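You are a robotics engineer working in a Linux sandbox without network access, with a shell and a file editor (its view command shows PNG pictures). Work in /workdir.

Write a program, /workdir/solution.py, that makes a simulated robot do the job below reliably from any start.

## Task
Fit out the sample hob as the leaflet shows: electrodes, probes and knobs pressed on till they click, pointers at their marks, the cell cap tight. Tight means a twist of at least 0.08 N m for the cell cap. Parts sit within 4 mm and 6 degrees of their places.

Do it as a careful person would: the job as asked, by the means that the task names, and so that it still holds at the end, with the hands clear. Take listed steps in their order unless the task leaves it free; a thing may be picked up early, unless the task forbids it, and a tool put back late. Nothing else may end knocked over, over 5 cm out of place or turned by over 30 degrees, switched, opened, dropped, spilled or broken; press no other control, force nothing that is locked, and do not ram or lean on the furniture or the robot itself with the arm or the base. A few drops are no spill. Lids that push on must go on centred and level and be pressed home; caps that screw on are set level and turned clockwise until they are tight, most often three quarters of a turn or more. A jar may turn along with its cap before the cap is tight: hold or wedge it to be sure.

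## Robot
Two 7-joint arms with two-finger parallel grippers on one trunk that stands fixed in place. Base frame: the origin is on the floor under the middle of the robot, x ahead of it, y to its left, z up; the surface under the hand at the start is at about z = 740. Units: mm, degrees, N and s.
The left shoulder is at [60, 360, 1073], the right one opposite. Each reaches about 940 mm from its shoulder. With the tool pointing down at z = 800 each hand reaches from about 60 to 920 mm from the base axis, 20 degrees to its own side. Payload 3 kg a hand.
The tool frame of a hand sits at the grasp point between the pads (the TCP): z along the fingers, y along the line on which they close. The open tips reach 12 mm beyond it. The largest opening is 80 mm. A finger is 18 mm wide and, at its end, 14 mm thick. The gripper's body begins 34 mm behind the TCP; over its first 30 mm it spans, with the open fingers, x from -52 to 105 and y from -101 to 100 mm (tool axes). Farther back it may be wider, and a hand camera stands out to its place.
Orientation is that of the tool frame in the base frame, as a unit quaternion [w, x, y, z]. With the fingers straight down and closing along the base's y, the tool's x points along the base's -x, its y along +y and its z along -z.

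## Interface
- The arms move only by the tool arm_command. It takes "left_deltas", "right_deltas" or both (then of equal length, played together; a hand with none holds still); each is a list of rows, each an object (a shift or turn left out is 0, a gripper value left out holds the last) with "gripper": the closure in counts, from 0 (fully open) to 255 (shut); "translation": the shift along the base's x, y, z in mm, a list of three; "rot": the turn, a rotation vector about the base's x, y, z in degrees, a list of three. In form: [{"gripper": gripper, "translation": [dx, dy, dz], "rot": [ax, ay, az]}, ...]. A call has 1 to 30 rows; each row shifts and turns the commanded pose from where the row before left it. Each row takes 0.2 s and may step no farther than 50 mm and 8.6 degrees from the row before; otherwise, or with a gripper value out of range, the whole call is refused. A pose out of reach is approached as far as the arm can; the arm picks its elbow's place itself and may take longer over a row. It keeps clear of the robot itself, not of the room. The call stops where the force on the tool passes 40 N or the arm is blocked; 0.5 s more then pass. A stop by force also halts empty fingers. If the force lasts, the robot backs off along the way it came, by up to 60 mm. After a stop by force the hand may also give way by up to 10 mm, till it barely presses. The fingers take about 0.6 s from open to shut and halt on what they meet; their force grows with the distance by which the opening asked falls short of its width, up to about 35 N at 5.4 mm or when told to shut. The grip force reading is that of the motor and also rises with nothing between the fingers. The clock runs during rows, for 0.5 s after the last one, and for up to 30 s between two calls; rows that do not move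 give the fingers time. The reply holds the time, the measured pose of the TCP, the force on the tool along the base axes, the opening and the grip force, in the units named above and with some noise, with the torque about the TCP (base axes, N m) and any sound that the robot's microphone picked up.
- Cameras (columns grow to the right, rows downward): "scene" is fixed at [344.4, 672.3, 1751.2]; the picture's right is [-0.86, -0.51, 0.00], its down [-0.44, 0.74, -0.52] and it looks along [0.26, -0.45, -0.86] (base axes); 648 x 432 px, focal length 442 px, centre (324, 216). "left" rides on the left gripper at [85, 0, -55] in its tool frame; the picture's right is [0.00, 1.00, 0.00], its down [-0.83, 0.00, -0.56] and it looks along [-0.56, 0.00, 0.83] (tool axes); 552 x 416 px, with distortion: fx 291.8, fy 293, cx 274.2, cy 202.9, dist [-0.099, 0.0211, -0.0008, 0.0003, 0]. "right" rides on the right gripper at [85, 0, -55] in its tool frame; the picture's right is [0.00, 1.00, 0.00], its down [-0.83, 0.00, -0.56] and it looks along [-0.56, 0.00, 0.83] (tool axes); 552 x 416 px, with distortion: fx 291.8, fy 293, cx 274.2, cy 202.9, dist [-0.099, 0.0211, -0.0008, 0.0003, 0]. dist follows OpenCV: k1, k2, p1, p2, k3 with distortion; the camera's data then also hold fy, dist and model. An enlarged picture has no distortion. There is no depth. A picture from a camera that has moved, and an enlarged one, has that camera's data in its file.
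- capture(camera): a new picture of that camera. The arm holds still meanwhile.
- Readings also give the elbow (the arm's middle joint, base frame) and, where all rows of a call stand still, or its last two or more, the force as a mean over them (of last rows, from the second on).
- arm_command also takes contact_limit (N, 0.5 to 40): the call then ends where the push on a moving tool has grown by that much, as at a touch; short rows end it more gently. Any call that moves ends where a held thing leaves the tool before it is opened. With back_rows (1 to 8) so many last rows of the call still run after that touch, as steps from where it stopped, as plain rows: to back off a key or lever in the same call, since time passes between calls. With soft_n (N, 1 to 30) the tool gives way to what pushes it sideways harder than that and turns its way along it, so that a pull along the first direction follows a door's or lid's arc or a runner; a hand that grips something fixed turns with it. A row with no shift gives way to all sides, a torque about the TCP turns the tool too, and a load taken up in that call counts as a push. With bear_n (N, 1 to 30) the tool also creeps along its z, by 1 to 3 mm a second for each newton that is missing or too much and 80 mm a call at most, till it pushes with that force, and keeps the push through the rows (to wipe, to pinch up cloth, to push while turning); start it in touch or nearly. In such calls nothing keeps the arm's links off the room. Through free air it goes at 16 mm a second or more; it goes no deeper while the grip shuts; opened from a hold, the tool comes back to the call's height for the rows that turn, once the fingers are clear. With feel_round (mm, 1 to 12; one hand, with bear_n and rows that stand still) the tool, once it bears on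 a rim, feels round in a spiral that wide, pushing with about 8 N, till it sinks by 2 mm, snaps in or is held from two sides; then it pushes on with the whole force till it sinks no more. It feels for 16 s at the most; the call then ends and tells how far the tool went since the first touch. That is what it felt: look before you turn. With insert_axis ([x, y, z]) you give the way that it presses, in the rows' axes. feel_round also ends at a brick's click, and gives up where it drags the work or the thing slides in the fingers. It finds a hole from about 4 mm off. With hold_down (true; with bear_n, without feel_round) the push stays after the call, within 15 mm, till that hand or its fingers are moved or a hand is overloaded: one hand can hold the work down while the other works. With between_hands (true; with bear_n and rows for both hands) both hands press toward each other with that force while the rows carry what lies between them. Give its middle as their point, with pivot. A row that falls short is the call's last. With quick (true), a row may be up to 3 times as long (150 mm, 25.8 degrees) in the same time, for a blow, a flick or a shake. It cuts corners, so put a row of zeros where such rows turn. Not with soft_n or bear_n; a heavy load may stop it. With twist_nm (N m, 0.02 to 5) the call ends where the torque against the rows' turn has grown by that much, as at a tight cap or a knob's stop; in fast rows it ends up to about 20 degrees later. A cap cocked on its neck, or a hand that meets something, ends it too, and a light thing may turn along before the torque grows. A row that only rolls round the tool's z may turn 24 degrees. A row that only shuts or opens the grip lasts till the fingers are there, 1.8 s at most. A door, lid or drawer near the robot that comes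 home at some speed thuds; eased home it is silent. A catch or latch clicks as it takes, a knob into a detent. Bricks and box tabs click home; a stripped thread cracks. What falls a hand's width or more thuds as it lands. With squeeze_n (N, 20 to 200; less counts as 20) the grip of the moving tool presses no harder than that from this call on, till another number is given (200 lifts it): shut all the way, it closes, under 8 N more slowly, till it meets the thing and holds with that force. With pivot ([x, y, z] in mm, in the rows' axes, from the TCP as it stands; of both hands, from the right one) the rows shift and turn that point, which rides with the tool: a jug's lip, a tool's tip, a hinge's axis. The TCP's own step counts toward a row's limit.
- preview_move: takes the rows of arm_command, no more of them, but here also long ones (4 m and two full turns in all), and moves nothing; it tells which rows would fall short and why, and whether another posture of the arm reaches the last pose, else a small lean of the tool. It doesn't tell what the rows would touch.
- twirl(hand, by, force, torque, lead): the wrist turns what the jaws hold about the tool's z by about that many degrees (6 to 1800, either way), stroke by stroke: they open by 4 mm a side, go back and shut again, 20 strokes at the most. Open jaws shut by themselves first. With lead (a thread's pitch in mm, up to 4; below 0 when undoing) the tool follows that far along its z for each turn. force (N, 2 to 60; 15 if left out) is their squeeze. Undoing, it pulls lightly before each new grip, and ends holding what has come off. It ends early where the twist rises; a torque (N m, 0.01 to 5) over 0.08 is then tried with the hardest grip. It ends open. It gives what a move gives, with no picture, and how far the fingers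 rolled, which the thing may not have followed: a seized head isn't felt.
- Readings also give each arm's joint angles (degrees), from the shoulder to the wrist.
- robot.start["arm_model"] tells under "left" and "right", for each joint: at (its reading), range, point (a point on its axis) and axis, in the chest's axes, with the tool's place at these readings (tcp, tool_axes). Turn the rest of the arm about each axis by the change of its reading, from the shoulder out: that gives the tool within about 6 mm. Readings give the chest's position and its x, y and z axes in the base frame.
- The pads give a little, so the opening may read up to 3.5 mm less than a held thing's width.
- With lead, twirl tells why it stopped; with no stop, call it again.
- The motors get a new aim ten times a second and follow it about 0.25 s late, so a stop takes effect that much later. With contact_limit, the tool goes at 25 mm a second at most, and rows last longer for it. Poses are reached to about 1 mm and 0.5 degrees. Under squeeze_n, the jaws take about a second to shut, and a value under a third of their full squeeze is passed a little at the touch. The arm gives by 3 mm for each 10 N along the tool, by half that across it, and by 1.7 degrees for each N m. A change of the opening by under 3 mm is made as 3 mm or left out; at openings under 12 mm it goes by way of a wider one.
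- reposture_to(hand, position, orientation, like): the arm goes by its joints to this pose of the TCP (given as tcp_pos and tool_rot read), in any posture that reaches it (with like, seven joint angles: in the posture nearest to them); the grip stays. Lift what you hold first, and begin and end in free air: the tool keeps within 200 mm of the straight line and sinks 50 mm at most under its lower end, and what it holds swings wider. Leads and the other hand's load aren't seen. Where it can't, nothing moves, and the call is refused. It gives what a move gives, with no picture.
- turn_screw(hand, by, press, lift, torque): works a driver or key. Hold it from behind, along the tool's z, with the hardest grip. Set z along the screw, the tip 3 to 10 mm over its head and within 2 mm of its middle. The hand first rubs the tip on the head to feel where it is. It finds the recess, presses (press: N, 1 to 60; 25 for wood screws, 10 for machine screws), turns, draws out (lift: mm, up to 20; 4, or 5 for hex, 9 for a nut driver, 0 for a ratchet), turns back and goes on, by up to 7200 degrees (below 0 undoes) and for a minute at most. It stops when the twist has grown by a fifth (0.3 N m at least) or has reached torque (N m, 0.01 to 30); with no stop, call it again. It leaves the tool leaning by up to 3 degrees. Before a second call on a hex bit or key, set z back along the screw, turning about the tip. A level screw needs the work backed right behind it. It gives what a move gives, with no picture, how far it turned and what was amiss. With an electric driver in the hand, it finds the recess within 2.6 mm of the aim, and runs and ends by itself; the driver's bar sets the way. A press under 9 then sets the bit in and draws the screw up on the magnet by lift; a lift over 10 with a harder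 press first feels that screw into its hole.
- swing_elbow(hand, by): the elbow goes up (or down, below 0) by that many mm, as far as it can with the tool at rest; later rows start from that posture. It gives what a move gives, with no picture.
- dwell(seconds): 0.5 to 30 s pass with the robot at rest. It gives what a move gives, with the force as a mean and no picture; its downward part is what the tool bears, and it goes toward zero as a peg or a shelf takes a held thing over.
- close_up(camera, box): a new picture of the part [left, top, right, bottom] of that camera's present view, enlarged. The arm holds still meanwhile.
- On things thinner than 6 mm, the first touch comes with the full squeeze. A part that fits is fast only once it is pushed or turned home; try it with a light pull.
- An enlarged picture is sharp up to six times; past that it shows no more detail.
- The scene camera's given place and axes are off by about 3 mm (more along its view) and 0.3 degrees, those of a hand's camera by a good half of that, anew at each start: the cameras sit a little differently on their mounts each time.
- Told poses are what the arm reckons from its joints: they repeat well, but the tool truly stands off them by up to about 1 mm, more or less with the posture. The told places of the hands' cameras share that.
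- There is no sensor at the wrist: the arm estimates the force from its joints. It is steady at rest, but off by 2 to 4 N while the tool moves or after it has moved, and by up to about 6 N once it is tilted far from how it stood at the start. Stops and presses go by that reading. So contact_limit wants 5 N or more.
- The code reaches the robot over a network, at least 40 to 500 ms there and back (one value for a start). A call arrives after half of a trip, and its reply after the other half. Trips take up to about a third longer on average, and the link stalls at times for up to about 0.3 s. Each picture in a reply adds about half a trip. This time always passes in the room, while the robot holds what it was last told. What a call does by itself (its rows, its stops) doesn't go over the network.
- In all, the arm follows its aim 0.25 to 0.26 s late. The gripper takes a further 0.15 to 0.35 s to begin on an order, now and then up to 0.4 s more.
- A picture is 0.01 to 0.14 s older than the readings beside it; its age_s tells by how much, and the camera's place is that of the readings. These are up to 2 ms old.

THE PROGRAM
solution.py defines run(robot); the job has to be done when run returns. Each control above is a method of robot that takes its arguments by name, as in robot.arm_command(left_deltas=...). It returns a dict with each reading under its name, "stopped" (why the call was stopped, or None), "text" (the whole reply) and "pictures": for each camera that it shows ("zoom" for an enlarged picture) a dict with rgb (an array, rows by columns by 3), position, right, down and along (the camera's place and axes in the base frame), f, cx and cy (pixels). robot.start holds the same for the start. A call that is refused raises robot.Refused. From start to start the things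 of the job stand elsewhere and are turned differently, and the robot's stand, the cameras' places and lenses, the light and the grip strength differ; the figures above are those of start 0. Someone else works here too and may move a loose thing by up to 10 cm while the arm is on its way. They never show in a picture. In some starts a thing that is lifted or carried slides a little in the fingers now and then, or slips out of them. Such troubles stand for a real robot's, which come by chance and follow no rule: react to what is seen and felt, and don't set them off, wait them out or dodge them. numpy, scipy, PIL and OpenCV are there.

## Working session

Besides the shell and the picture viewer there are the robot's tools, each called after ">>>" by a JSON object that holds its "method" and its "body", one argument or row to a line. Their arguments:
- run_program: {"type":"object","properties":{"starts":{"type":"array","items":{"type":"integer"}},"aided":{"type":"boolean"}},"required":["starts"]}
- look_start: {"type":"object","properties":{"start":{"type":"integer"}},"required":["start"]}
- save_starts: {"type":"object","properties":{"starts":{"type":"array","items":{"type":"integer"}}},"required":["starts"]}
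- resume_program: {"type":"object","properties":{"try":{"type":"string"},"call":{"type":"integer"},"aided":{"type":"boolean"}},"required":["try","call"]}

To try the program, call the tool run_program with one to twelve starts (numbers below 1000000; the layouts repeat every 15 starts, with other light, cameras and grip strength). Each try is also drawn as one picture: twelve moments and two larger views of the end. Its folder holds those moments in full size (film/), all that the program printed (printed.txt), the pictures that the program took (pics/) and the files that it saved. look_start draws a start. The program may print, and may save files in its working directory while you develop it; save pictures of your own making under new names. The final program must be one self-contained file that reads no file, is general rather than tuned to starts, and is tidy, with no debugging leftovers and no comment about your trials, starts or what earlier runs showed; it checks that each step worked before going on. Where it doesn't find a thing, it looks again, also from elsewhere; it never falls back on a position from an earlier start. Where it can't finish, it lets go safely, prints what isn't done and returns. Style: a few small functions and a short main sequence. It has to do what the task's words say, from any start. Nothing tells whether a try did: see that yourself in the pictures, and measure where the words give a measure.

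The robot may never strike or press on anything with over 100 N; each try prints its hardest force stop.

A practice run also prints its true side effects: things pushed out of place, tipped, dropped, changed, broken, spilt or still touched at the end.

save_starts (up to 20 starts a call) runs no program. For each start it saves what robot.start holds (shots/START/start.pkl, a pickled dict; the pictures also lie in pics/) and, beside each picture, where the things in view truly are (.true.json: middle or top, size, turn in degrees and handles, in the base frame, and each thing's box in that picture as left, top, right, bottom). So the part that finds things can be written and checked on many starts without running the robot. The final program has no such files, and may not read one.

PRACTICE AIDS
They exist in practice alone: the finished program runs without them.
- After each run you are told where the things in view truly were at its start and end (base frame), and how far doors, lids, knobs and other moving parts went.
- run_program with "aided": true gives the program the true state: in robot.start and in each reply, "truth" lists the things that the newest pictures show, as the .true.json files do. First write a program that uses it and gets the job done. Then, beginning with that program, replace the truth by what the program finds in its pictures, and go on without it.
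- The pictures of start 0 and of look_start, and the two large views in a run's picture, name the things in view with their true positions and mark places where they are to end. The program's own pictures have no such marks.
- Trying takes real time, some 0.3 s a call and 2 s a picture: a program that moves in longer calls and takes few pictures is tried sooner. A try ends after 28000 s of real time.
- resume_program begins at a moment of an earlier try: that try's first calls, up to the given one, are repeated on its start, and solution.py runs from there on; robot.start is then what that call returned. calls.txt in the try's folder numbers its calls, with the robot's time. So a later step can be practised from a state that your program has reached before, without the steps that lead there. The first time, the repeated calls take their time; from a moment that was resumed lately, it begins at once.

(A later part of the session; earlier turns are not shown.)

```bash
cd /workdir; cat src/f_job.py
```

```text
# ------------------------------------------------------------------ handling a part

def locate(part, views):
    """Measures a part that stands upright near its known place, in views till one is clear."""
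    shape, found, part.lost = part.shape, [], True
    for view in views:
        guesses, least = [part.place], .35
        if not shape.slender:
            places = part.place + grid(span(20, 2), span(20, 2), [0])
            place, score = peak(match_colour(view, shape.colour, colour_pattern(shape), places), places, 10)
            guesses, least = guesses + [place], least if score > .5 else .55
        fit = max((measure(view, shape, guess, 7) for guess in guesses), key=lambda fit: fit.quality)
        note("LOC", part, fit.place - part.place, fit.quality)
        found.append((fit.quality - least, fit, view))
        if fit.quality > least + .15:
            break
    margin, fit, view = best_of(found, 1)[0]
    if margin < 0:
        raise Setback(f"the {part} isn't where it was")
    if part.slot is not None and np.linalg.norm(fit.place - part.slot) < 10:
        part.slot = fit.place
    part.place, part.axes, part.lost = fit.place, marked_axes(view, shape, fit.place), False


def backed_off(pose):
    return shifted(pose, -75 * axes_of(pose)[:, 2])


def close_views(bench, part, pose):
    """Pictures of a part: from pose unless the hob hides it there, then from two more sides."""
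    poses = [vantage(part.arm, part.middle, 160 + part.shape.radius, 30, spin) for spin in (180, 90)]
    if not bench.hob.hides(part, pose):
        poses.insert(0, pose)
    for pose in np.roll(poses, -(bench.setbacks // 2), axis=0):
        yield look_from(bench, part.arm, pose, part.outline(16))


def approach(bench, part, goal):
    """Takes the open hand to a part and measures it.  Returns the plan for gripping it."""
    arm = part.arm
    call_up(bench, arm)
    plan = Plan() if part.lost else plan_grip(bench, part, goal)
    if plan.pose is None:
        track_down(bench, part)
        plan = plan_grip(bench, part, goal)
    for _ in range(3):
        if part.lost or plan.pose is None:
            break
        before = part.place
        locate(part, close_views(bench, part, backed_off(plan.pose)))
        plan = plan_grip(bench, part, goal)
        if np.linalg.norm(part.place - before) < 10:
            break
    return plan


def pick_up(bench, arm, part, plan):
    hold, pose = HOLDS[part.shape], plan.pose
    if pose is None:
        raise Setback(f"no room or reach for gripping the {part}")
    note("PLAN", part, part.place, plan.cost, pose, plan.opening, arm.side)
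    lift = part.outline()[:, 2].max() + 8 - arm.points(pose, plan.opening)[:, 2].min()
    descend(bench, arm, pose, lift, opening=plan.opening)
    upright, part.lost = tilt_of(part.axes) < 55, True
    if arm.pose[2] > pose[2] + 2.5:
        raise Setback(f"the fingers met something above the {part}")
    arm.grip(hold.squeeze)
    if not arm.holds(hold.width if upright else None):
        raise Setback(f"the fingers didn't close on the {part}")
    arm.load, arm.clicked = Load(arm, part, arm.pose), False
    arm.load.square_up()
    if upright and not bench.hob.hides(part, arm.pose):
        measure_load(arm)
    arm.rise(20, 10)


def fetch(bench, part, goal):
    """Picks a part up for taking it to goal.  One that has fallen over is first stood up."""
    for _ in range(5):
        plan = approach(bench, part, goal)
        if plan.pose is not None or not part.shape.small:
            return pick_up(bench, part.arm, part, plan)
        arm = bench.other(part.arm)
        if not part.shape.slender or (plan := plan_rescue(bench, arm, part)).cost > 12:
            arm, plan = part.arm, plan_rescue(bench, part.arm, part)
        call_up(bench, arm)
        pick_up(bench, arm, part, plan)
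        stand_aside(bench, arm)
    raise Setback(f"can't stand the {part} up")


def measure_load(arm):
    """Measures how the part has slid and swung between the pads; slender ones go by touch."""
    arm.load.square_up()
    pose, held = arm.pose, arm.load.at(arm.pose)
    shape, tool = held.shape, axes_of(pose)
    if shape.slender:
        return
    view, soft = arm.look(held.outline(12)), shape is SEAL
    squash = tool @ np.diag([1.018, .955, 1] if soft else [1, 1, 1]) @ tool.T
    pads, slides, guesses = pose[:3] + 8 * tool[:, 2], grid(span(8, 1), [0], range(-7, 13)) @ tool.T, []
    for swing in span(24, 2 if shape.radius > 40 else 4):
        turn = rotation(swing * tool[:, 1])
        places, axes = pads + turn @ (held.place - pads) + slides, squash @ turn @ held.axes
        scores = match_edges(view, shape, places, .7, axes)
        scores *= 1 - np.hypot(np.linalg.norm(slides, axis=1) / 50, swing / 150)
        guesses.append((scores.max(), places[scores.argmax()], axes))
    _, place, axes = best_of(guesses, 1)[0]
    fit = fit_shape([view], shape, [place], axes, (1.5, 1.5, 1.5, 2, .02 if soft else .01), 2)
    fit.axes = Rotation.from_matrix(np.linalg.solve(squash, fit.axes)).as_matrix()
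    # Blur and squash make a thing look a little bigger, and so nearer, than it is.
    sight = (view.eye - fit.place) / np.linalg.norm(view.eye - fit.place)
    fit.place -= sight * np.clip((fit.place - held.place) @ sight, *((-3, 3) if soft else (0, 1)))
    note("HELD", arm.load.part, (fit.place - held.place) @ tool, Rotation.from_matrix(fit.axes @ held.axes.T).as_rotvec(True) @ tool, fit.quality, "open", arm.opening, arm.reading("gripper_force"))
    if fit.quality > .45:
        if shape is KNOB:
            with suppress(Setback):
                fit.axes = marked_axes(view, shape, fit.place, fit.axes)
        arm.load.set(fit, pose)


def lower_into(arm, pose, entry, drop):
    """Lowers the load to pose, slowly past the mouth of its seat.  Returns whether it went in."""
    shape = arm.load.part.shape
    arm.go(raised(pose, entry + 6), step=10)
    beyond = 10 if shape.slender else min(2, HOLDS[shape].low - 1)
    arm.lower(raised(pose, entry + 2), raised(pose, entry - 6), raised(pose, -beyond), step=(2, 1.5, 3))
    note("DOWN", arm.load.part, arm.pose[2] - pose[2], "entry", entry, arm.pose - pose, arm.reading("wrist_force"))
    if HOLDS[shape].snug and arm.pose[2] > pose[2] + drop and not arm.feel_in():
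        return False
    return arm.clicked or arm.pose[2] < pose[2] + drop


def press_home(arm, force):
    """Presses straight down on the part in the hand till it clicks.  Returns whether it did."""
    for extra in (0, 3, 6):
        with suppress(Setback):
            arm.go(raised(arm.pose, -30), step=1, contact_limit=force + extra)
        note("PRESS", arm.pose, arm.reading("wrist_force"), arm.clicked)
        if not arm.carries():
            raise Setback(f"the {arm.load.part} left the fingers")
        if arm.clicked or arm.load.part.shape.slender and not arm.feel_in():
            break
    return arm.clicked


def set_down(bench, arm, goal, drop, click=0):
    """Lowers the part in the hand to within drop of goal and, with click, presses it home.
    Tries around goal where it doesn't go in."""
    load, relief = arm.load, bench.relief(arm.load.part)
    for offset in [np.zeros(3)] * 2 + list(polar(1.3, np.array([0, 180, 90, 270]))):
        plan = plan_release(load, goal, goal.shape.turns(5), relief, arm.pose)
        if plan.pose is None:
            break
        entry, axes = max(10, -headroom(bench, arm, plan.pose, 1)), load.at(plan.pose).axes
        travel(bench, arm, raised(plan.pose, entry + 14), rest=2)
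        measure_load(arm)
        pose = load.pose_for(goal.place + axes_of(plan.pose) @ offset * [1, 1, 0], axes)
        free = pose_cost(arm, raised(pose, 4), arm.opening, relief) < np.inf
        if free and lower_into(arm, pose, entry, drop) and (not click or press_home(arm, click)):
            return
    raise Setback(f"the {load.part} doesn't go in")


def let_go(arm, goal):
    part, hold = arm.load.part, HOLDS[goal.shape]
    opening = max(arm.opening, hold.width) + hold.release
    arm.load, part.place, part.axes, part.lost = None, goal.place, goal.axes, tilt_of(goal.axes) > 12
    with suppress(Setback):
        arm.grip(opening)
    if arm.opening < opening - 2:
        arm.rise(1, 1)
        arm.grip(opening)
    arm.rise(30)


def check_seat(bench, part):
    """Looks whether a part sits in its seat; where that is in doubt, from two more sides."""
    shape, seat, arm = part.shape, part.seat, part.arm
    view = look_from(bench, arm, backed_off(raised(arm.pose, -30)), seat.outline(10))
    level = measure(view, shape, seat.place, 3)
    fit = fit_shape([view], shape, [level.place], np.eye(3), (2, 2, 2, 2, .01))
    note("SEAT", part, level.place - seat.place, level.quality, fit.place - seat.place, tilt_of(fit.axes), fit.quality, 0)
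    with suppress(Setback):
        part.place, part.axes = fit.place, marked_axes(view, shape, fit.place, fit.axes)
        if fit.quality > .48 and part.sits(2 if shape.small else 3.5):
            part.place, part.axes = level.place, seat.axes
            return
    part.place, part.axes, part.lost = seat.place, seat.axes, True
    track_down(bench, part)
    if not part.sits():
        raise Setback(f"the {part} doesn't sit right")


def stand_aside(bench, arm):
    """Puts the part in the hand back in the rack, or on a free patch: as upright as the hand
    can turn it; a slender one that can't be stood is laid with its top towards the other arm."""
    load, part = arm.load, arm.load.part
    for slot in bench.slots_for(part):
        try:
            set_down(bench, arm, Thing(part.shape, slot), 4)
            part.slot = slot
            return let_go(arm, Thing(part.shape, slot))
        except Setback:
            if not arm.carries():
                raise
    place, relief, axes = bench.spare_place(part), bench.relief(part), load.at(arm.pose).axes
    ways = [(tilt, range(0, 360, 15)) for tilt in range(0, 181, 5)]
    if part.shape.slender:
        turns = bearing(bench.other(part.arm).shoulder - place) - bearing(axes[:, 2]) + span(16, 8)
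        ways = ways[:part.shape is CELL] + [(90, turns)] + ways[18::-1]
    heading = bearing(axes[:, 2] if tilt_of(axes) < 165 else -arm.pose[4:])
    for tilt, turns in ways:
        goal = Thing(part.shape, place, leaning(tilt - tilt_of(axes), heading) @ axes)
        goal.place = 2 * place - [*goal.middle[:2], goal.outline()[:, 2].min()]
        plan = plan_release(load, goal, turns, relief, arm.pose)
        if plan.cost < 70:
            note("ASIDE", part, place, tilt_of(axes), "->", tilt, plan.cost, plan.pose)
            goal = load.at(plan.pose)
            descend(bench, arm, raised(plan.pose, -2), 22, step=3)
            return let_go(arm, goal)
    raise Setback(f"no room for standing the {part} aside")


def free_hand(bench, arm):
    """After a setback, stands the part in the hand aside, or notes where it fell, and lifts the hand."""
    with suppress(Setback):
        arm.play([{}] * 3)
    with suppress(Setback):
        if arm.carries():
            arm.rise(15)
            return stand_aside(bench, arm)
    with suppress(Setback):
        if arm.carries():
            arm.lower(raised(arm.pose, bench.table - arm.load.at(arm.pose).place[2]), step=5)
    if arm.load:
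        part, held, arm.load = arm.load.part, arm.load.at(arm.pose), None
        part.place, part.axes, part.lost = bench.floor(held.place[None])[0], np.eye(3), True
        note("FELL", part, held.place)
    with suppress(Setback):
        arm.grip(min(80, arm.opening + 12))
    with suppress(Setback):
        arm.rise(45 if arm.pose[2] < 950 else 15)


# ------------------------------------------------------------------ the job

def make_room(bench, part):
    """Where a part is hemmed in, stands the neighbour aside that is most in the way."""
    cost = 0 if part.lost else plan_grip(bench, part, part.seat).cost
    neighbours = [other for other in bench.parts() if other is not part and other.slot is None and
                  not other.seated and near(other.place, [part.place], 70 + other.shape.radius)]
    if cost > 40 and neighbours:
        costs = [plan_grip(bench, part, part.seat, [other]).cost for other in neighbours]
        note("ROOM", part, cost, [str(other) for other in neighbours], costs)
        if min(costs) < cost - 20:
            other = neighbours[np.argmin(costs)]
            fetch(bench, other, other)
            stand_aside(bench, other.arm)


def fit_part(bench, part):
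    if bench.shaken:
        call_up(bench, part.arm)
        with suppress(Setback):
            measure_fixtures(bench, part.arm, [part.fixture], slack=1)
    if part.lost:
        look_round(bench, part)
    make_room(bench, part)
    fetch(bench, part, part.seat)
    set_down(bench, part.arm, part.seat, HOLDS[part.shape].drop, HOLDS[part.shape].click)
    let_go(part.arm, part.seat)
    if not part.shape.slender:
        check_seat(bench, part)


def push_strokes(bench, cap, cell, way, length):
    """The two ends of the handiest stroke in which the foot of the held cell pushes the cap."""
    arm, relief = cell.arm, bench.relief(cap, cell)
    strokes = [[pose_at(cap.place + way * along + [2, 0, z], heading, tilt, 180, arm.load.place)
                for along in (-28, length - 23)]
               for z, heading, tilt in product((8, 11), (10, 0, -10), range(12, 40, 2))]
    costs = [sum(pose_cost(arm, pose, 14, relief) for pose in stroke) for stroke in strokes]
    note("PUSH", cap.place, min(costs), strokes[np.argmin(costs)][0])
    if np.isinf(min(costs)):
        raise Setback("can't get behind the cell cap")
    return strokes[np.argmin(costs)]


def push_into_reach(bench, cap, cell):
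    """Where the hand can't get at the cap behind the hob, pushes it out along the hob's
    back with the foot of the cell, and stands the cell back in the rack."""
    arm, goal = cell.arm, bench.hob.point(163, 360, -HOB_HEIGHT)

    def awkward():
        x, y, _ = (cap.place - goal) @ spun(bench.hob.yaw)
        return x > -50 and y < -12

    if cap.lost:
        track_down(bench, cap)
    if not awkward():
        return
    fetch(bench, cell, Thing(CELL, cell.slot))
    travel(bench, arm, pose_at(cap.place + [0, -20, 75], 0, 28, 180, arm.load.place), rest=2)
    for _ in range(12):
        locate(cap, [arm.look(cap.outline(20))])
        if not awkward():
            break
        way = (goal - cap.place) * [1, 1, 0]
        way, length = way / np.linalg.norm(way), min(32, np.linalg.norm(way))
        start, end = push_strokes(bench, cap, cell, way, length)
        if arm.pose[2] > start[2] + 20:
            travel(bench, arm, raised(start, 35))
            arm.go(start, step=10, contact_limit=10)
        else:
            arm.go(start, step=10, rest=1)
        arm.go(end, shifted(end, -6 * way), step=6, rest=2)
        cap.place = cap.place + way * length
    arm.rise(60)
    stand_aside(bench, arm)


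def screw_on(bench, cap):
    """Sets the cap on its thread, and turns it till it is tight and has sunk by that thread."""
    cap.offset = CAP_LOOSE
    if cap.lost:
        track_down(bench, cap)
    sunk = near(cap.place, [cap.seat.place], 5) and cap.place[2] < cap.seat.place[2] - 1.5
    if not (sunk or cap.sits()):
        fit_part(bench, cap)
    arm, pose, cap.lost = cap.arm, pose_at(cap.place + [0, 0, 14 + TIP]), True
    descend(bench, arm, pose, 25, opening=48)
    arm.grip(0)
    arm.reply = arm.ask("twirl", hand=arm.side, by=1440, force=20, torque=.15, lead=2)
    note("TWIRL", arm.pose, arm.reply["stopped"])
    if "torque asked" not in (arm.reply["stopped"] or ""):
        raise Setback("the cell cap isn't tight yet")
    arm.rise(30)
    cap.offset = CAP_TIGHT
    check_seat(bench, cap)


def persist(bench, job, *parts):
    """Does a job, starting over after each setback."""
    bench.setbacks = 0
    while bench.setbacks < 6:
        try:
            return job(bench, *parts)
        except (Setback, ValueError) as trouble:
            print(f"Setback: {trouble}.")
            note("SETBACK", *parts, trouble)
            for arm in bench.arms:
                free_hand(bench, arm)
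            for part in parts:
                part.lost |= bench.setbacks > 0
            bench.setbacks += 3 if isinstance(trouble, Missing) else 1
            bench.shaken = True
    raise Setback("too many setbacks")


def run(robot):
    bench = Bench([Arm(robot, "left"), Arm(robot, "right")])
    with suppress(Setback):
        persist(bench, survey)
        persist(bench, push_into_reach, *bench.parts(CELL_CAP), *bench.parts(CELL))
        for shapes in LEAFLET:
            parts = bench.parts(*shapes)
            for part in sorted(parts, key=lambda part: (part.arm.pose[2] > 970, part.arm.side)):
                persist(bench, screw_on if part.shape is CELL_CAP else fit_part, part)
                part.seated = True
    for arm in bench.arms:
        with suppress(Setback):
            park(bench, arm)
    undone = [str(part) for part in bench.parts() if not part.seated] if bench.hob else ["everything"]
    print("Not done: " + ", ".join(undone) + "." if undone else "The hob is fitted out.")
```

```bash
cd /workdir; cat src/d_bench.py
```

```text
# ------------------------------------------------------------------ the bench

TABLE, HOB_HEIGHT = 740, 58
CAP_LOOSE, CAP_TIGHT = (0, 0, 7), (0, 0, 2.5)


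@dataclass
class Hold:
    """How a shape is gripped: at radius from its axis and between the heights low and high,
    across width, with the hand's heading turned by turn from the way to that spot.  The jaws
    open by gap more for taking it and by release for leaving it; they close to squeeze.  From
    drop above its seat downwards, it is on its guide; a snug one is felt onto that guide.
    A push of click makes it snap in."""
    radius: float
    low: float
    high: float
    width: float
    turn: float = 0
    tilts: tuple = (0,)
    gap: float = 12
    release: float = 9
    squeeze: float = 0
    drop: float = 4.5
    snug: bool = False
    click: float = 0


STEEP = (0, 10, 15, 20, 25, 30, 35, 40, 45)
HOLDS = {
    PROBE: Hold(0, 22, 36, 11, tilts=STEEP[:5], drop=12, snug=True, click=18),
    ELECTRODE: Hold(0, 22, 36, 11, tilts=STEEP[:5], drop=6, snug=True, click=20),
    CENTRE_CAP: Hold(0, 3, 15, 28, tilts=STEEP, drop=7),
    PAN: Hold(68.6, 4.5, 14, 3, turn=90, gap=16, release=11, drop=7),
    CROWN: Hold(0, 19.7, 26, 66, tilts=STEEP, gap=14, release=12),
    RING: Hold(39.5, 5.3, 13, 11, turn=90, release=6),
    SUPPORT: Hold(54, 44, 58, 6, turn=180, tilts=STEEP, gap=20, release=14, drop=7),
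    CELL: Hold(0, 39.5, 48, 14, snug=True),
    CELL_CAP: Hold(0, 9, 26, 32, tilts=STEEP, drop=2.5),
    SEAL: Hold(0, .8, 6, 44, gap=14, release=8, squeeze=36, drop=15),
    KNOB: Hold(0, 5, 21, 36, drop=8, snug=True, click=28),
}


@dataclass(eq=False)
class Thing:
    shape: Shape
    place: np.ndarray
    axes: np.ndarray = field(default_factory=lambda: np.eye(3))

    @property
    def middle(self):
        return self.place + self.axes[:, 2] * self.shape.height / 2

    def bands(self):
        """Its upward faces as rows of x, y, inner radius, outer radius and height."""
        shape, (x, y, z) = self.shape, self.place
        if shape.slender:
            return [(x, y, 0, shape.radius, z + shape.height)]
        faces = zip(shape.profile, np.roll(shape.profile, -1, 0))
        rows = [(x, y, b[0], a[0], z + max(a[1], b[1])) for a, b in faces if b[0] < a[0]]
        for radius, turn in product(dict(shape.marks), range(0, 360, shape.period or 360)):
            rows.append((*(self.place + self.axes @ polar(radius, turn))[:2], 0, 4, z + shape.top))
        return rows

    def outline(self, margin=0):
        """Rings of points round its foot and its top."""
        return self.place + self.shape.rings([0, self.shape.top], margin) @ self.axes.T


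@dataclass(eq=False)
class Part(Thing):
    """A loose thing.  Its seat lies at offset from a fixture; slot is its place in the rack.
    It is lost as long as it isn't known to stand upright at its place."""
    _: KW_ONLY
    arm: Arm
    fixture: Thing
    offset: np.ndarray = None
    seat_yaw: float = 0
    slot: np.ndarray = None
    lost: bool = False
    seated: bool = False

    @property
    def seat(self):
        return Thing(self.shape, self.fixture.place + self.offset, spun(self.seat_yaw))

    def sits(self, within=3.5):
        """Whether it stands level in its seat, and turned the right way."""
        seat, period = self.seat, self.shape.period
        turn = wrap(bearing(self.axes[:, 0]) - self.seat_yaw, period) if period else 0
        x, y, z = self.place - seat.place
        down = abs(z) < max(2.5, self.shape.radius / 15)
        return down and np.hypot(x, y) < within and tilt_of(self.axes) < 4 and abs(turn) < 4

    def __str__(self):
        return f"{self.arm.side} hand's {self.shape.name}"


@dataclass
class Block:
    """A level block; middle lies on its top."""
    middle: np.ndarray
    yaw: float
    half: tuple

    def point(self, x, y, z=0):
        return self.middle + spun(self.yaw) @ [x, y, z]

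    def covers(self, points, margin):
        local = (points[:, :2] - self.middle[:2]) @ spun(self.yaw)[:2, :2]
        return (abs(local) < np.add(self.half, margin)).all(1)

    def hides(self, thing, pose):
        """Whether it hides much of a thing from the camera of a hand in that pose."""
        return np.mean([(self.covers(ray, 0) & (ray[:, 2] < self.middle[2] - 2)).any()
                        for ray in np.linspace(thing.outline(), camera_of(pose), 60, axis=1)]) > .15


@dataclass
class Bench:
    """What is known of the work place.  Once it is shaken by a setback, the hob may have moved."""
    arms: list
    hob: Block = None
    rack: Block = None
    things: list = field(default_factory=list)
    setbacks: int = 0
    shaken: bool = False

    @property
    def table(self):
        return self.hob.middle[2] - HOB_HEIGHT

    def other(self, arm):
        return self.arms[arm is self.arms[0]]

    def parts(self, *shapes):
        return [thing for thing in self.things if thing.shape in (shapes or HOLDS)]

    def floor(self, points):
        """The spots on the table or on the hob under some points."""
        return np.c_[points[:, :2], self.table + HOB_HEIGHT * self.hob.covers(points, 0)]

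    def relief(self, *without):
        """A function that gives the height of what stands within a margin of some points."""
        x, y, inner, outer, top = np.array(
            [band for thing in self.things if thing not in without for band in thing.bands()]).T

        def heights(points, margin):
            away = np.hypot(points[:, :1] - x, points[:, 1:2] - y)
            tops = np.where((away > inner - margin) & (away < outer + margin), top, self.table).max(1)
            for solid in (self.hob, self.rack):
                tops = np.maximum(tops, solid.middle[2] * solid.covers(points, margin))
            return tops
        return heights

    def slots_for(self, part):
        """The free places in the rack that take a part, its own first."""
        rods = self.parts(PROBE, ELECTRODE)
        slots = [part.slot] + [rod.slot for rod in rods if rod.seated and part in rods]
        return slots if part.shape.slender else []

    def spare_place(self, part):
        """A free patch nearby, on the table or on the hob, where a part can be stood aside.
        Slender parts go by a corner of the hob, where the other hand has room to lean far over."""
        sign, relief = part.arm.sign, self.relief(part)
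        if part.shape.slender:
            return self.hob.point(-96, 185 * sign)
        places = grid(np.arange(590, 790, 10), 100 + sign * np.arange(240, 500, 10), [self.table])
        if part.shape.small:
            places = np.vstack([places, self.hob.point(-10, 0), self.hob.point(-75, 165 * sign)])
        margins = part.shape.radius + np.array([5, 20, 35, 55, 80])
        crowding = sum(relief(places, margin) > places[:, 2] for margin in margins)
        return places[np.argmin(300 * crowding + np.linalg.norm(places - part.place, axis=1))]


# ------------------------------------------------------------------ planning

def pose_cost(arm, pose, opening, relief):
    """How awkward a pose is: infinite out of reach or where the hand would touch something."""
    if not arm.reaches(pose):
        return np.inf
    cost = 1.5 * max(0, arm.stretch(pose) - 695) + max(0, abs(arm.wrist_turn(pose)) - 140)
    points = arm.points(pose, opening)
    points = points[points[:, 2] < TABLE + 125]
    for margin, price in ((10, 3), (5, 8), (3, 15), (2, 15), (1, 40), (0, np.inf)):
        above_pads = points[:, 2] > pose[2] + 15
        points = points[points[:, 2] < relief(points, margin) + .3 + margin * above_pads]
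        if not len(points):
            break
        cost += price
    return cost


@dataclass
class Plan:
    cost: float = np.inf
    pose: np.ndarray = None
    opening: float = 0


class Load:
    """A part in the hand, with its place and axes in the tool's frame."""

    def __init__(self, arm, part, pose):
        self.arm, self.part, self.width = arm, part, arm.opening
        self.set(part, pose)

    def set(self, thing, pose):
        tool = axes_of(pose)
        self.place, self.axes = (thing.place - pose[:3]) @ tool, tool.T @ thing.axes

    def at(self, pose):
        tool = axes_of(pose)
        return Thing(self.part.shape, pose[:3] + tool @ self.place, tool @ self.axes)

    def square_up(self):
        """Notes that pads which close across the part draw its axis into their middle plane."""
        hold, up = HOLDS[self.part.shape], self.axes[:, 2]
        if not hold.radius and self.arm.holds(hold.width):
            turn = Rotation.align_vectors(up * [1, 0, 1], up)[0].as_matrix()
            self.place = (self.place - self.place @ up * (up - turn @ up)) * [1, 0, 1]
            self.axes = turn @ self.axes

    def pose_for(self, place, axes):
        tool = axes @ self.axes.T
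        return self.arm.unwound(pose_from(place - tool @ self.place, tool))


def plan_release(load, goal, turns, relief, coming_from):
    """The handiest of the poses in which the load stands at goal, turned by one of the turns."""
    arm, hold = load.arm, HOLDS[goal.shape]
    opening, best = hold.width + hold.release, Plan()
    for yaw in turns:
        pose = load.pose_for(goal.middle + spun(yaw) @ (goal.place - goal.middle), spun(yaw) @ goal.axes)
        cost = pose_cost(arm, raised(pose, 4), opening, relief) + abs(pose[3] - coming_from[3]) / 60
        if cost < best.cost:
            best = Plan(cost, pose, opening)
    return best


def pinch(point, heading, tilt, spin, height, short):
    """The pose in which the pads reach down to point, and so much of their height has its
    middle that far short of point."""
    pad = PAD @ axes_of(pose_at((0, 0, 0), 0, tilt, spin)).T
    lowest = pad[:, 2].min()
    lead = pad[pad[:, 2] < lowest + height, 0].mean() + short
    return pose_at(point - polar(lead, heading, lowest), heading, tilt, spin)


def grasps(part, tilt, spin, short):
    """The poses all round a part in which the pads grip it."""
    hold = HOLDS[part.shape]
    for direction in range(0, 360, 90 if part.shape is SUPPORT else 15):
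        point = part.place + polar(hold.radius, direction, hold.low)
        pose = pinch(point, direction + hold.turn, tilt, spin, hold.high - hold.low, short)
        yield part.arm.unwound(tipped(pose, part.axes, part.place))


def plan_grip(bench, part, goal, without=()):
    """The handiest grasp for taking a part to goal."""
    arm, hold, best = part.arm, HOLDS[part.shape], Plan()
    relief, tilts = bench.relief(part, *without), STEEP if tilt_of(part.axes) > 5 else hold.tilts
    if part.shape.small and tilt_of(part.axes) > 55:
        return best
    for short, gap, tilt, spin in product((0, 3, 6), (hold.gap, 5), tilts, (180, 0)):
        price = 6 * short + 20 * (gap < hold.gap) + (tilt / 3 if spin else tilt)
        if price > best.cost or short and hold.radius:
            continue
        opening = hold.width + gap
        plans = [Plan(price + pose_cost(arm, pose, opening, relief) + abs(pose[3] - arm.pose[3]) / 60,
                      pose, opening) for pose in grasps(part, tilt, spin, short)]
        for plan in sorted(plans, key=lambda plan: plan.cost)[:None if part.shape.period else 1]:
            if plan.cost < best.cost:
                load = Load(arm, part, plan.pose)
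                plan.cost += plan_release(load, goal, part.shape.turns(15), relief, plan.pose).cost
                best = min(best, plan, key=lambda plan: plan.cost)
    return best


def plan_rescue(bench, arm, part):
    """The grasp across a fallen part from which a hand can turn it farthest towards upright."""
    relief, best = bench.relief(part), Plan()
    up, outline = part.axes[:, 2], part.outline()
    point = part.place + .6 * part.shape.height * up
    depths = np.array([1, .6]) * min(part.shape.radius - 1.2, 9)
    for short, depth, tilt, spin, heading in product(
            (0, 4, -4, 7, -7), depths, range(45, -1, -5), (0, 180), range(0, 360, 10)):
        pose = arm.unwound(pinch(point - [0, 0, depth], heading, tilt, spin, 2 * depth, short))
        camera_side, across, along = axes_of(pose).T
        short_of_upright = angle_between(-along, up) - (45 if camera_side @ up > 0 else 25)
        cost = (max(0, short_of_upright) + 1.5 * abs(angle_between(across, up) - 90) +
                4 * abs(short) + 15 * (depth < depths[0]))
        if cost < best.cost:
            opening = 2 * abs((outline - point) @ across).max() + 9
            plan = Plan(cost + pose_cost(arm, pose, opening, relief) / 5, pose, opening)
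            best = min(best, plan, key=lambda plan: plan.cost)
    return best


def headroom(bench, arm, pose, margin):
    """How far the hand and its load stand above what lies within margin of them."""
    points, without = np.vstack([arm.points(pose, opening) for opening in (20, 80)]), []
    if arm.load:
        held, without = arm.load.at(pose), [arm.load.part]
        discs = [held.outline(-share * held.shape.radius) for share in (0, .3, .7, 1)]
        points = np.vstack([points, *discs])
    return (points[:, 2] - bench.relief(*without)(points, margin)).min()


def travel(bench, arm, pose, **options):
    """Takes the hand up, over everything in between, and down to pose."""
    start, pose = arm.pose, arm.unwound(pose)
    level = max(p[2] + 18 - headroom(bench, arm, p, 18) for p in np.linspace(start, pose, 24))
    arm.go(raised(start, max(0, level - start[2])), raised(pose, max(0, level - pose[2])), pose,
           **options)


def descend(bench, arm, pose, height, step=10, **options):
    """Takes the hand that high over pose, or higher where that is tight, then down as far as a touch."""
    travel(bench, arm, raised(pose, max(height, 8 - headroom(bench, arm, pose, 6))), **options)
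    arm.lower(pose, step=step)


def look_from(bench, arm, pose, points=None):
    """Takes the open hand to a pose, or higher where that is tight, and takes a picture."""
    if bench.hob:
        travel(bench, arm, raised(pose, max(0, 20 - headroom(bench, arm, pose, 18))), rest=2, opening=80)
    else:
        arm.go(pose, rest=2, opening=80)
    return arm.look(points)


def park(bench, arm):
    home = np.r_[620, 100 + 460 * arm.sign, 980, arm.pose[3], 0, 0]
    home[3] += np.clip(arm.wrist_turn(home), -120, 120) - arm.wrist_turn(home)
    travel(bench, arm, home) if bench.hob else arm.go(home)


def call_up(bench, arm):
    """Takes the other arm out of this one's way."""
    other = bench.other(arm)
    if other.pose[2] < 970 or abs(other.pose[1] - 100) < 380:
        park(bench, other)
    arm.untwist()
```

```bash
cd /workdir; cat src/e_find.py; cat src/z_dev.py
```

```text
# ------------------------------------------------------------------ finding things

def overview(bench, arm, x, y, height=470):
    """A picture straight down on (x, y) from high above; after a setback, from a bit elsewhere."""
    call_up(bench, arm)
    aside = polar(25 if bench.setbacks else 0, 75 * bench.setbacks)
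    pose = camera_pose(aside + (x, y, TABLE), height, 0, 34, 180)
    pose[3] = arm.unwound(pose)[3]
    pose[3] += np.clip(arm.wrist_turn(pose), -145, 145) - arm.wrist_turn(pose)
    return look_from(bench, arm, pose)


def find_hob(view):
    """The hob, from the dark floors of its two burners."""
    turn = np.arange(0, 360, 20)
    pattern = polar(29, turn), np.vstack([polar(48, turn), polar(60, turn)])
    places = grid(np.arange(500, 1000, 4), np.arange(-350, 550, 4), [TABLE + HOB_HEIGHT + 4])
    scores = match_colour(view, "dark", pattern, places)
    first, _ = peak(scores, places, 12)
    second, score = peak(scores * (abs(np.linalg.norm(places - first, axis=1) - 244) < 15), places, 12)
    if score < .4:
        raise Setback("can't see the hob")
    yaw = wrap(bearing(first - second) + 90, 180)
    return Block((first + second) / 2 - polar(35, yaw, 4), yaw, (125, 215))


def find_rack(view, hob):
    """The rack, a light strip on the mat."""
    places = grid(np.arange(500, 1000, 4), np.arange(-350, 550, 4), [TABLE + 4])
    places = places[~hob.covers(places, 15)]
    strip = grid([-15, 15], span(120, 20), [0])
    sides, ends = grid([-26, 26], span(120, 20), [0]), grid(span(14, 2), [-130, 130], [0])
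    found = []
    for yaw in hob.yaw + span(20, 2.5):
        turned = [points @ spun(yaw).T for points in (strip, np.vstack([sides, ends]))]
        found.append((*peak(match_colour(view, "light", turned, places), places, 15), yaw))
    scores = np.array([score for _, score, _ in found])
    if scores.max() < .6:
        raise Setback("can't see the rack")
    yaw = peak(scores, np.array([[yaw] for *_, yaw in found]), 8)[0][0]
    return Block(found[scores.argmax()][0], yaw, (20, 125))


def search(bench, part, view, within):
    """Looks in an overview for a part that stands upright on the table, that near to its place."""
    shape = part.shape
    places = grid(np.arange(500, 1000, 4), np.arange(-620, 820, 4), [bench.table])
    places = places[np.linalg.norm((places - view.eye)[:, :2], axis=1) < 420]
    places = places[~bench.hob.covers(places, .6 * shape.radius)]
    for other in set(bench.parts()) - {part}:
        if other.shape is shape or not other.lost:
            apart = shape.radius + other.shape.radius - 8
            places = places[np.linalg.norm(places - other.place, axis=1) > apart]
    scores = match_colour(view, shape.colour, colour_pattern(shape), places)
    place, score = peak(scores * (np.linalg.norm(places - part.place, axis=1) < within), places, 12)
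    if score > (.6 if shape is SUPPORT else .77):
        part.place, part.axes, part.lost = place, spun(part.seat_yaw), False
        with suppress(Setback):
            part.axes = marked_axes(view, shape, place)


def look_round(bench, part):
    """Looks whether the loose parts round a lost one still stand where they stood."""
    view = overview(bench, part.arm, *np.clip(part.place[:2] - [30, 0], (620, -290), (790, 490)))
    for other in bench.parts():
        if not other.lost and other.slot is None and other.place[2] < bench.table + 5:
            search(bench, other, view, 130)


def sightings(bench, part):
    """Places where a lost part may lie: where it was, then what overviews from all round suggest."""
    shape, arm, tried = part.shape, part.arm, [part.middle]
    yield tried[0]
    nearest = np.clip(part.place[:2] - [30, 0], (600, -330), (790, 530))
    for x, y in [nearest, *product((620, 790), 100 + arm.sign * np.array([180, 420, -60]))]:
        view, found = overview(bench, arm, x, y, 380), []
        for thing in bench.things:
            if thing is not part and (thing.shape is not SUPPORT or shape.colour == SUPPORT.colour):
                view.blot(view.clear, thing.outline(1), .3)
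        tint = cv2.dilate(view.colour(list(shape.stripes)[-1]), np.ones((25, 25)))
        for corner in grid(np.arange(max(520, x - 210), x + 210, 60), np.arange(y - 270, y + 270, 60)):
            spots = bench.floor(corner + grid(np.arange(0, 60, 3), np.arange(0, 60, 3)))
            if shape.bore > 10 or view.sample(tint, spots).any():
                found.append(best_of(match_pose([view], shape, spots, 22.5, 2), 1)[0])
        for _, *pose in best_of(found, 4):
            middle = Thing(shape, *pose).middle
            if not near(middle, tried):
                tried.append(middle)
                yield middle


def vantage(arm, point, distance, tilt, spin):
    """A pose within reach from which the hand's camera sees point."""
    heading = bearing(point - arm.shoulder)
    pose = camera_pose(point, distance, heading, tilt, -arm.sign * spin)
    while arm.stretch(pose) > FULL_STRETCH:
        pose = shifted(pose, polar(-10, heading))
    return pose


def examine(bench, part, middle):
    """Looks at a place from two sides, and fits the part there in whatever way it may lie."""
    shape, arm = part.shape, part.arm
    spot, reach = bench.floor(middle[None])[0], max(shape.radius, shape.height / 2) + 28
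    points = spot + [0, 0, 15] + reach * np.vstack([np.eye(3)[:2], -np.eye(3)[:2]])
    views = [look_from(bench, arm, vantage(arm, points.mean(0), 170 + reach, tilt, spin), points)
             for tilt, spin in ((25, 180), (15, 90))]
    fits = []
    for _ in range(3):
        fits.append(fit := fit_anyhow(views, part, spot))
        middle = Thing(shape, fit.place, fit.axes).middle
        if fit.quality < .2 or near(middle, [spot], 7):
            break
        spot = bench.floor(middle[None])[0]
    return max(fits, key=lambda fit: fit.quality), views[0]


def fit_anyhow(views, part, spot):
    """The best fit of a part at or above a spot, among those that show its colours."""
    shape, spots = part.shape, spot + grid(span(12.5, 2.5), span(12.5, 2.5), np.arange(0, 37, 4))
    guesses = groupby(match_pose(views, shape, spots, 15, 1.5), lambda guess: round(tilt_of(guess[2])))
    guesses = [guess[1:] for _, alike in guesses for guess in best_of(alike, 3)]
    if near(part.middle, [spot]):
        guesses.append((part.place, part.axes))
    stripes = stripes_in(views, shape)

    def refined(place, axes):
        fit = fit_shape(views, shape, [place] * 2, axes, (3, 3, 3, 8, .01), 3)
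        shown = [view.sample(image, fit.place + points @ fit.axes.T) for view, image, points in stripes]
        coloured = np.concatenate(shown).reshape(len(views), -1).max(0).mean() > .7
        fit.quality *= coloured * shape.credit(fit.axes)
        return fit

    best = max((refined(*guess) for guess in guesses), key=lambda fit: fit.quality)
    if shape.tall:
        flipped = refined(best.place + shape.height * best.axes[:, 2], best.axes @ leaning(180, 0))
        note("FLIP", tilt_of(best.axes), best.quality, best.support, flipped.quality, flipped.support)
        best = max(best, flipped, key=lambda fit: fit.quality * fit.support)
    return best


def track_down(bench, part):
    """Finds a lost part, and how it lies.  The poorer the best fit, the longer it looks on."""
    shape = part.shape
    own = [place for place in (part.seat.place, part.slot) if place is not None]
    sockets = [rod.seat for rod in bench.parts(PROBE, ELECTRODE)]
    lookalikes = [thing.place for thing in bench.things + sockets
                  if thing is not part and not near(thing.place, own) and
                  thing.shape.radius > shape.radius / 2 and thing.shape.bore < shape.radius]
    found, least = [], .44 if shape.small else .38
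    for count, middle in enumerate(sightings(bench, part)):
        fit, view = examine(bench, part, middle)
        note("EXAM", part, middle, fit.place, tilt_of(fit.axes), fit.quality)
        if fit.quality > least and not near(Thing(shape, fit.place, fit.axes).middle, lookalikes):
            found = best_of(found + [(fit.quality, fit, view)], 1)
        if found and found[0][0] > least * (1.33 - count / 50):
            break
    if not found:
        raise Missing(f"can't find the {part}")
    _, fit, view = found[0]
    part.place, part.axes, part.lost = fit.place, fit.axes, True
    floor, tilt = bench.floor(fit.place[None])[0], tilt_of(fit.axes)
    if part.slot is not None and np.linalg.norm(part.slot - fit.place) < 9 and tilt < 12:
        part.place, part.axes, part.lost = part.slot, np.eye(3), False
    elif abs(floor[2] - fit.place[2]) < 3 and tilt < 5 and not near(fit.place, own[:1]):
        part.place, part.axes, part.lost = floor, np.eye(3), False
    if tilt_of(part.axes) < 55:
        part.axes = marked_axes(view, shape, part.place, part.axes)


def measure(view, shape, guess, reach):
    """Fits a shape that stands upright at the height of guess and within reach of it."""
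    step = max(.6, reach / 8)
    places = guess + grid(span(reach, step), span(reach, step), [0])
    place, _ = peak(match_edges(view, shape, places, .6 * step), places, 2.5 * step)
    return fit_shape([view], shape, [place], np.eye(3), (3, 3, 0, 0, .01), 1 + step)


def measure_fixtures(bench, arm, fixtures, slack=0):
    """Measures things on the hob from two opposite sides.  Where one is off by more than slack,
    notes its new place and that of all that is stacked on it."""
    middle = np.mean([fixture.place for fixture in fixtures], 0)
    points = np.vstack([fixture.outline(20) for fixture in fixtures])
    tilt = 0 if fixtures[0].shape.small else 15
    pair = [look_from(bench, arm, vantage(arm, middle, 190, tilt, spin), points) for spin in (0, 180)]
    for fixture in fixtures:
        before = fixture.place
        first, second = (measure(view, fixture.shape, before, 8) for view in pair)
        shift = (first.place + second.place) / 2 - before
        note("FIXT", fixture.shape.name, shift, first.place - second.place, first.quality, second.quality)
        if min(first.quality, second.quality) < .4 or not near(first.place, [second.place], 6):
            raise Setback(f"can't measure the {fixture.shape.name}")
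        for thing in bench.things:
            if near(thing.place, [before], 30) and np.linalg.norm(shift) > slack:
                thing.place = thing.place + shift


def calibrate(bench, arm, burner, fittings):
    """Measures the hob's height by touch, and the burner and the camera's mount from three
    sides; then the fittings in the front row from two."""
    hob, heading = bench.hob, bearing(burner.place - arm.shoulder)
    call_up(bench, arm)
    views = []
    for spin, tilt in ((180, 22), (90, 20), (0, 15)):
        pose = camera_pose(burner.place + [0, 0, 12], 190, heading, tilt, -arm.sign * spin)
        views.append(look_from(bench, arm, pose, burner.outline(14)))
    spot = pose_at(hob.point(-35, 122 * arm.sign, TIP), heading)
    travel(bench, arm, raised(spot, 15), opening=30)
    if not arm.go(raised(spot, -12), step=3, contact_limit=6):
        raise Setback("didn't feel the hob's top")
    for place in [hob.middle] + [thing.place for thing in [burner] + fittings]:
        place[2] = arm.pose[2] - TIP
    guesses = [measure(view, BURNER, burner.place, 12).place for view in views]
    fit = fit_shape(views, BURNER, guesses, np.eye(3), (5, 5, 0, 0, 0, 1.5, 1.5, 2, .15, .15, .15))
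    if fit.quality < .45:
        raise Setback("can't measure the burner")
    burner.place, arm.mount = fit.place, fit.mount
    measure_fixtures(bench, arm, fittings)
    return views[0]


def copper_first(view, places):
    """The indices of places, those that show the most copper first."""
    around = np.vstack([polar(4.3, np.arange(0, 360, 30), z) for z in (0, -4)])
    return np.argsort(-view.sample(view.colour("copper"), places[:, None] + around).mean(1))


def list_burner_parts(hob, arm, burner, shaft):
    """The parts of one side that start on the table, with their seats."""
    def part(shape, fixture, height, yaw=0):
        return Part(shape, hob.point(-60, 380 * arm.sign), arm=arm, fixture=fixture,
                    offset=[0, 0, height], seat_yaw=hob.yaw + yaw, lost=True)

    pan, crown = part(PAN, burner, 0), part(CROWN, burner, 5)
    return [pan, crown, part(CENTRE_CAP, burner, 22), part(RING, crown, 19), part(SUPPORT, pan, 0, 45),
            part(SEAL, shaft, 0), part(KNOB, shaft, 7)]


def survey(bench):
    """Finds the hob, its fittings and all the parts."""
    left, right = arms = bench.arms
    bench.hob, bench.things = None, []
    wide = {right: overview(bench, right, 660, -290), left: overview(bench, left, 660, 490)}
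    middle = overview(bench, left, 660, 100)
    hob = find_hob(middle)
    rack = find_rack(middle, hob)
    bench.hob, bench.rack = hob, rack
    neck = Thing(NECK, hob.point(-90, 0))
    cell = Part(CELL, rack.point(0, 0), arm=left, fixture=neck, offset=[0, 0, -26], slot=rack.point(0, 0))
    loose = [Part(CELL_CAP, hob.point(160, 240), arm=left, fixture=neck, offset=CAP_LOOSE, lost=True)]
    bench.things += [neck, cell, Thing(CELL_HOLDER, cell.slot)]
    bench.things += [Thing(ROD_HOLDER, rack.point(0, y)) for y in (-95, -50, 50, 95)]
    fittings = {}
    for arm in arms:
        burner = Thing(BURNER, hob.point(35, 122 * arm.sign))
        shaft = Thing(SHAFT, hob.point(-90, 75 * arm.sign))
        fittings[arm] = burner, [shaft, neck] if arm is left else [shaft]
        slots = np.array([rack.point(0, y * arm.sign, 2) for y in (50, 95)])
        slots = slots[copper_first(middle, slots + [0, 0, 34])]
        bench.things += [burner, shaft] + [Part(shape, slot, arm=arm, fixture=burner, slot=slot)
                                           for shape, slot in zip((PROBE, ELECTRODE), slots)]
        loose += list_burner_parts(hob, arm, burner, shaft)
    for part in loose:
        for view in (wide[part.arm], middle):
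            if part.lost:
                search(bench, part, view, 350)
        bench.things.append(part)
    for arm in reversed(arms):
        view = calibrate(bench, arm, *fittings[arm])
        offsets = polar(np.array([-21.5, 21.5]), hob.yaw, 2)
        offsets = offsets[copper_first(view, fittings[arm][0].place + offsets + [0, 0, 9])]
        for rod, offset in zip([rod for rod in bench.parts(PROBE, ELECTRODE) if rod.arm is arm], offsets):
            rod.offset = offset
    for part in loose:
        if part.lost:
            track_down(bench, part)


import pickle, re, traceback
np.set_printoptions(precision=1, suppress=True, linewidth=200)
LOG = open("log.txt", "w"); CALLS = open("moves.txt", "w"); STATE = {"n": 0, "reply": None}
def note(*a):
    t = STATE.get("t", 0)
    print(f"{t:.0f}s c{STATE.get('c',0)} p{STATE['n']}", *[round(float(x), 2) if isinstance(x, (float, np.floating)) else x for x in a], file=LOG, flush=True)
class Spy:
    def __init__(s, robot): s.r = robot; s.start = robot.start; s.Refused = robot.Refused
    def __getattr__(s, name):
        def call(**k):
            r = getattr(s.r, name)(**k); STATE["reply"] = r; STATE["t"] = r.get("time_s", STATE.get("t", 0)); STATE["c"] = STATE.get("c", 0) + 1
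            side = k.get("hand") or ("left" if "left_deltas" in k else "right")
            if "time_s" in r and name not in ("capture", "close_up"): print(STATE["c"], round(r["time_s"]), name[:7], side, len(k.get(side + "_deltas", [])), k.get("contact_limit", ""), *[np.array(r[f"{side}_{x}"]) for x in ("tcp_pos", "wrist_force", "opening", "gripper_force")], np.round(r[side + "_joint angles"]).astype(int), "STOP" if r["stopped"] else "", file=CALLS, flush=True)
            for l in r["text"].split("\n") if "time_s" in r else ():
                if l.strip() and not re.match(r"(time_s|left_|right_|chest|left joints|right joints)", l) and "as much as was asked" not in l and "stops so far" not in l and "it sank and bears" not in l and "since the first touch" not in l: note("  !", l[:200])
            return r
        return call
_init = View.__init__
def _view(s, picture, pose, opening, mount, mat=None):
    _init(s, picture, pose, opening, mount, mat); STATE["n"] += 1; s.n = STATE["n"]
    pickle.dump(dict(picture, pose=pose, opening=opening, mount=mount, mat=s.mat, truth=STATE["reply"].get("truth")), open(f"v{s.n}.pkl", "wb"))
View.__init__ = _view
_fit = fit_shape
FITS = []
def fit_shape(views, shape, place, axes, freedom, *a, **k):
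    f = _fit(views, shape, place, axes, freedom, *a, **k)
    FITS.append(dict(views=[v.n for v in views], shape=shape.name, guess=np.mean(place,0), freedom=freedom, place=f.place, axes=f.axes, mount=f.mount, q=f.quality))
    pickle.dump(FITS, open("fits.pkl", "wb"))
    if shape.name == "burner" and len(freedom) > 6: note("FIT", shape.name, f.place, f.mount.round(2).tolist(), f.quality)
    return f
_print = print
def print(*a, **k):
    if k.get("file") or a[0] == "CRASH" or not str(a[0]).startswith("Setback"): _print(*a, **k)
#EXP
_run = run
def run(robot):
    spy = Spy(robot)
    if "truth" in robot.start: spy.close_up(camera="scene", box=[0, 0, 30, 20])
    try: _run(spy)
    except Exception: note(traceback.format_exc()); print("CRASH")
    finally:
        if "truth" in robot.start:
            for box in ([0, 0, 648, 432],):
                note("END", [(t["name"], t["centre"], t["yaw"], t["tilt"]) for t in STATE["reply"].get("truth", [])])
```

```bash
cd /workdir; grep -v "^ *$" runs/047_start191/calls.txt | sed -n 25,34p | cut -c1-300; grep -n -i "stop\|force" runs/047_start191/printed.txt | head; head -20 runs/047_start191/log.txt | cut -c1-200
```

```text
25 59.1 s close_up
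26 62.9 s arm_command
27 63.1 s close_up
28 64.7 s arm_command
29 66.6 s arm_command
30 67.9 s arm_command
31 69.1 s arm_command
32 70.3 s arm_command
33 71.6 s arm_command
34 72.4 s arm_command
40s c16 p6 FIT burner [810.9 -21.7 798.1] [0.48, -0.71, 0.11, 0.04, -0.05, -0.05] 0.69
49s c20 p8 FIXT shaft [-1.2  1.5  0. ] [ 0.3 -0.1  0. ] 0.73 0.69
67s c29 p11   ! stopped in row 7 (left hand): the force on the tool passed its limit at 40 N (the readings are from after the stop); the commanded pose is now the measured one
67s c29 p11 SETBACK stopped in row 7 (left hand): the force on the tool passed its limit at 40 N (the readings are from after the stop); the commanded pose is now the measured one
111s c52 p17 FIT burner [810.5 -21.8 798.2] [0.83, -0.44, -0.45, -0.01, -0.0, -0.07] 0.67
120s c56 p19 FIXT shaft [-1.5  2.4 -0. ] [ 0.4  0.3 -0. ] 0.77 0.65
138s c65 p22 FIT burner [810.8 221.8 798.1] [0.33, -0.78, -2.56, -0.06, 0.09, 0.11] 0.75
147s c69 p24 FIXT shaft [-1.5  2.1  0. ] [ 0.1  0.3 -0. ] 0.8 0.91
147s c69 p24 FIXT neck [-1.4  1.9  0. ] [-0.1  0.5 -0. ] 0.71 0.69
149s c71 p25 LOC left hand's cell [-0.4  1.4 -0. ] 0.65
149s c71 p25 PLAN left hand's cell [588.4  99.4 744. ] 0.0 [ 588.4   99.4  796.  -195.     0.     0. ] 26 left
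159s c77 p26 LOC left hand's cell cap [ 2.6 -0.1  0. ] 0.74
159s c77 p26 PUSH [948.3 411.7 740. ] 8.87 [928.1 384.2 795.2 180.   32.    0. ]
165s c81 p27 LOC left hand's cell cap [ 4.1 -1.5  0. ] 0.73
165s c81 p27 PUSH [946.8 441.7 740. ] 16.46 [931.  415.9 794.2 180.   34.    0. ]
169s c84 p28 LOC left hand's cell cap [ 4.7  0.2 -0. ] 0.77
179s c88 p28 DOWN left hand's cell 0.1 entry 16.0 [ 1.1  0.2  0.1  0.3 -0.3 -0.1] [-1.   0.3  0.6]
194s c94 p30 FIXT burner [-0.1 -0.1 -0. ] [-0.1  0.5  0. ] 0.74 0.75
201s c96 p31 LOC left hand's flame probe [ 0.3  2.2 -0. ] 0.68
201s c96 p31 PLAN left hand's flame probe [588.8 150.2 746. ] 3.75 [588.8 150.2 780.5 -45.    0.    0. ] 23 left
```

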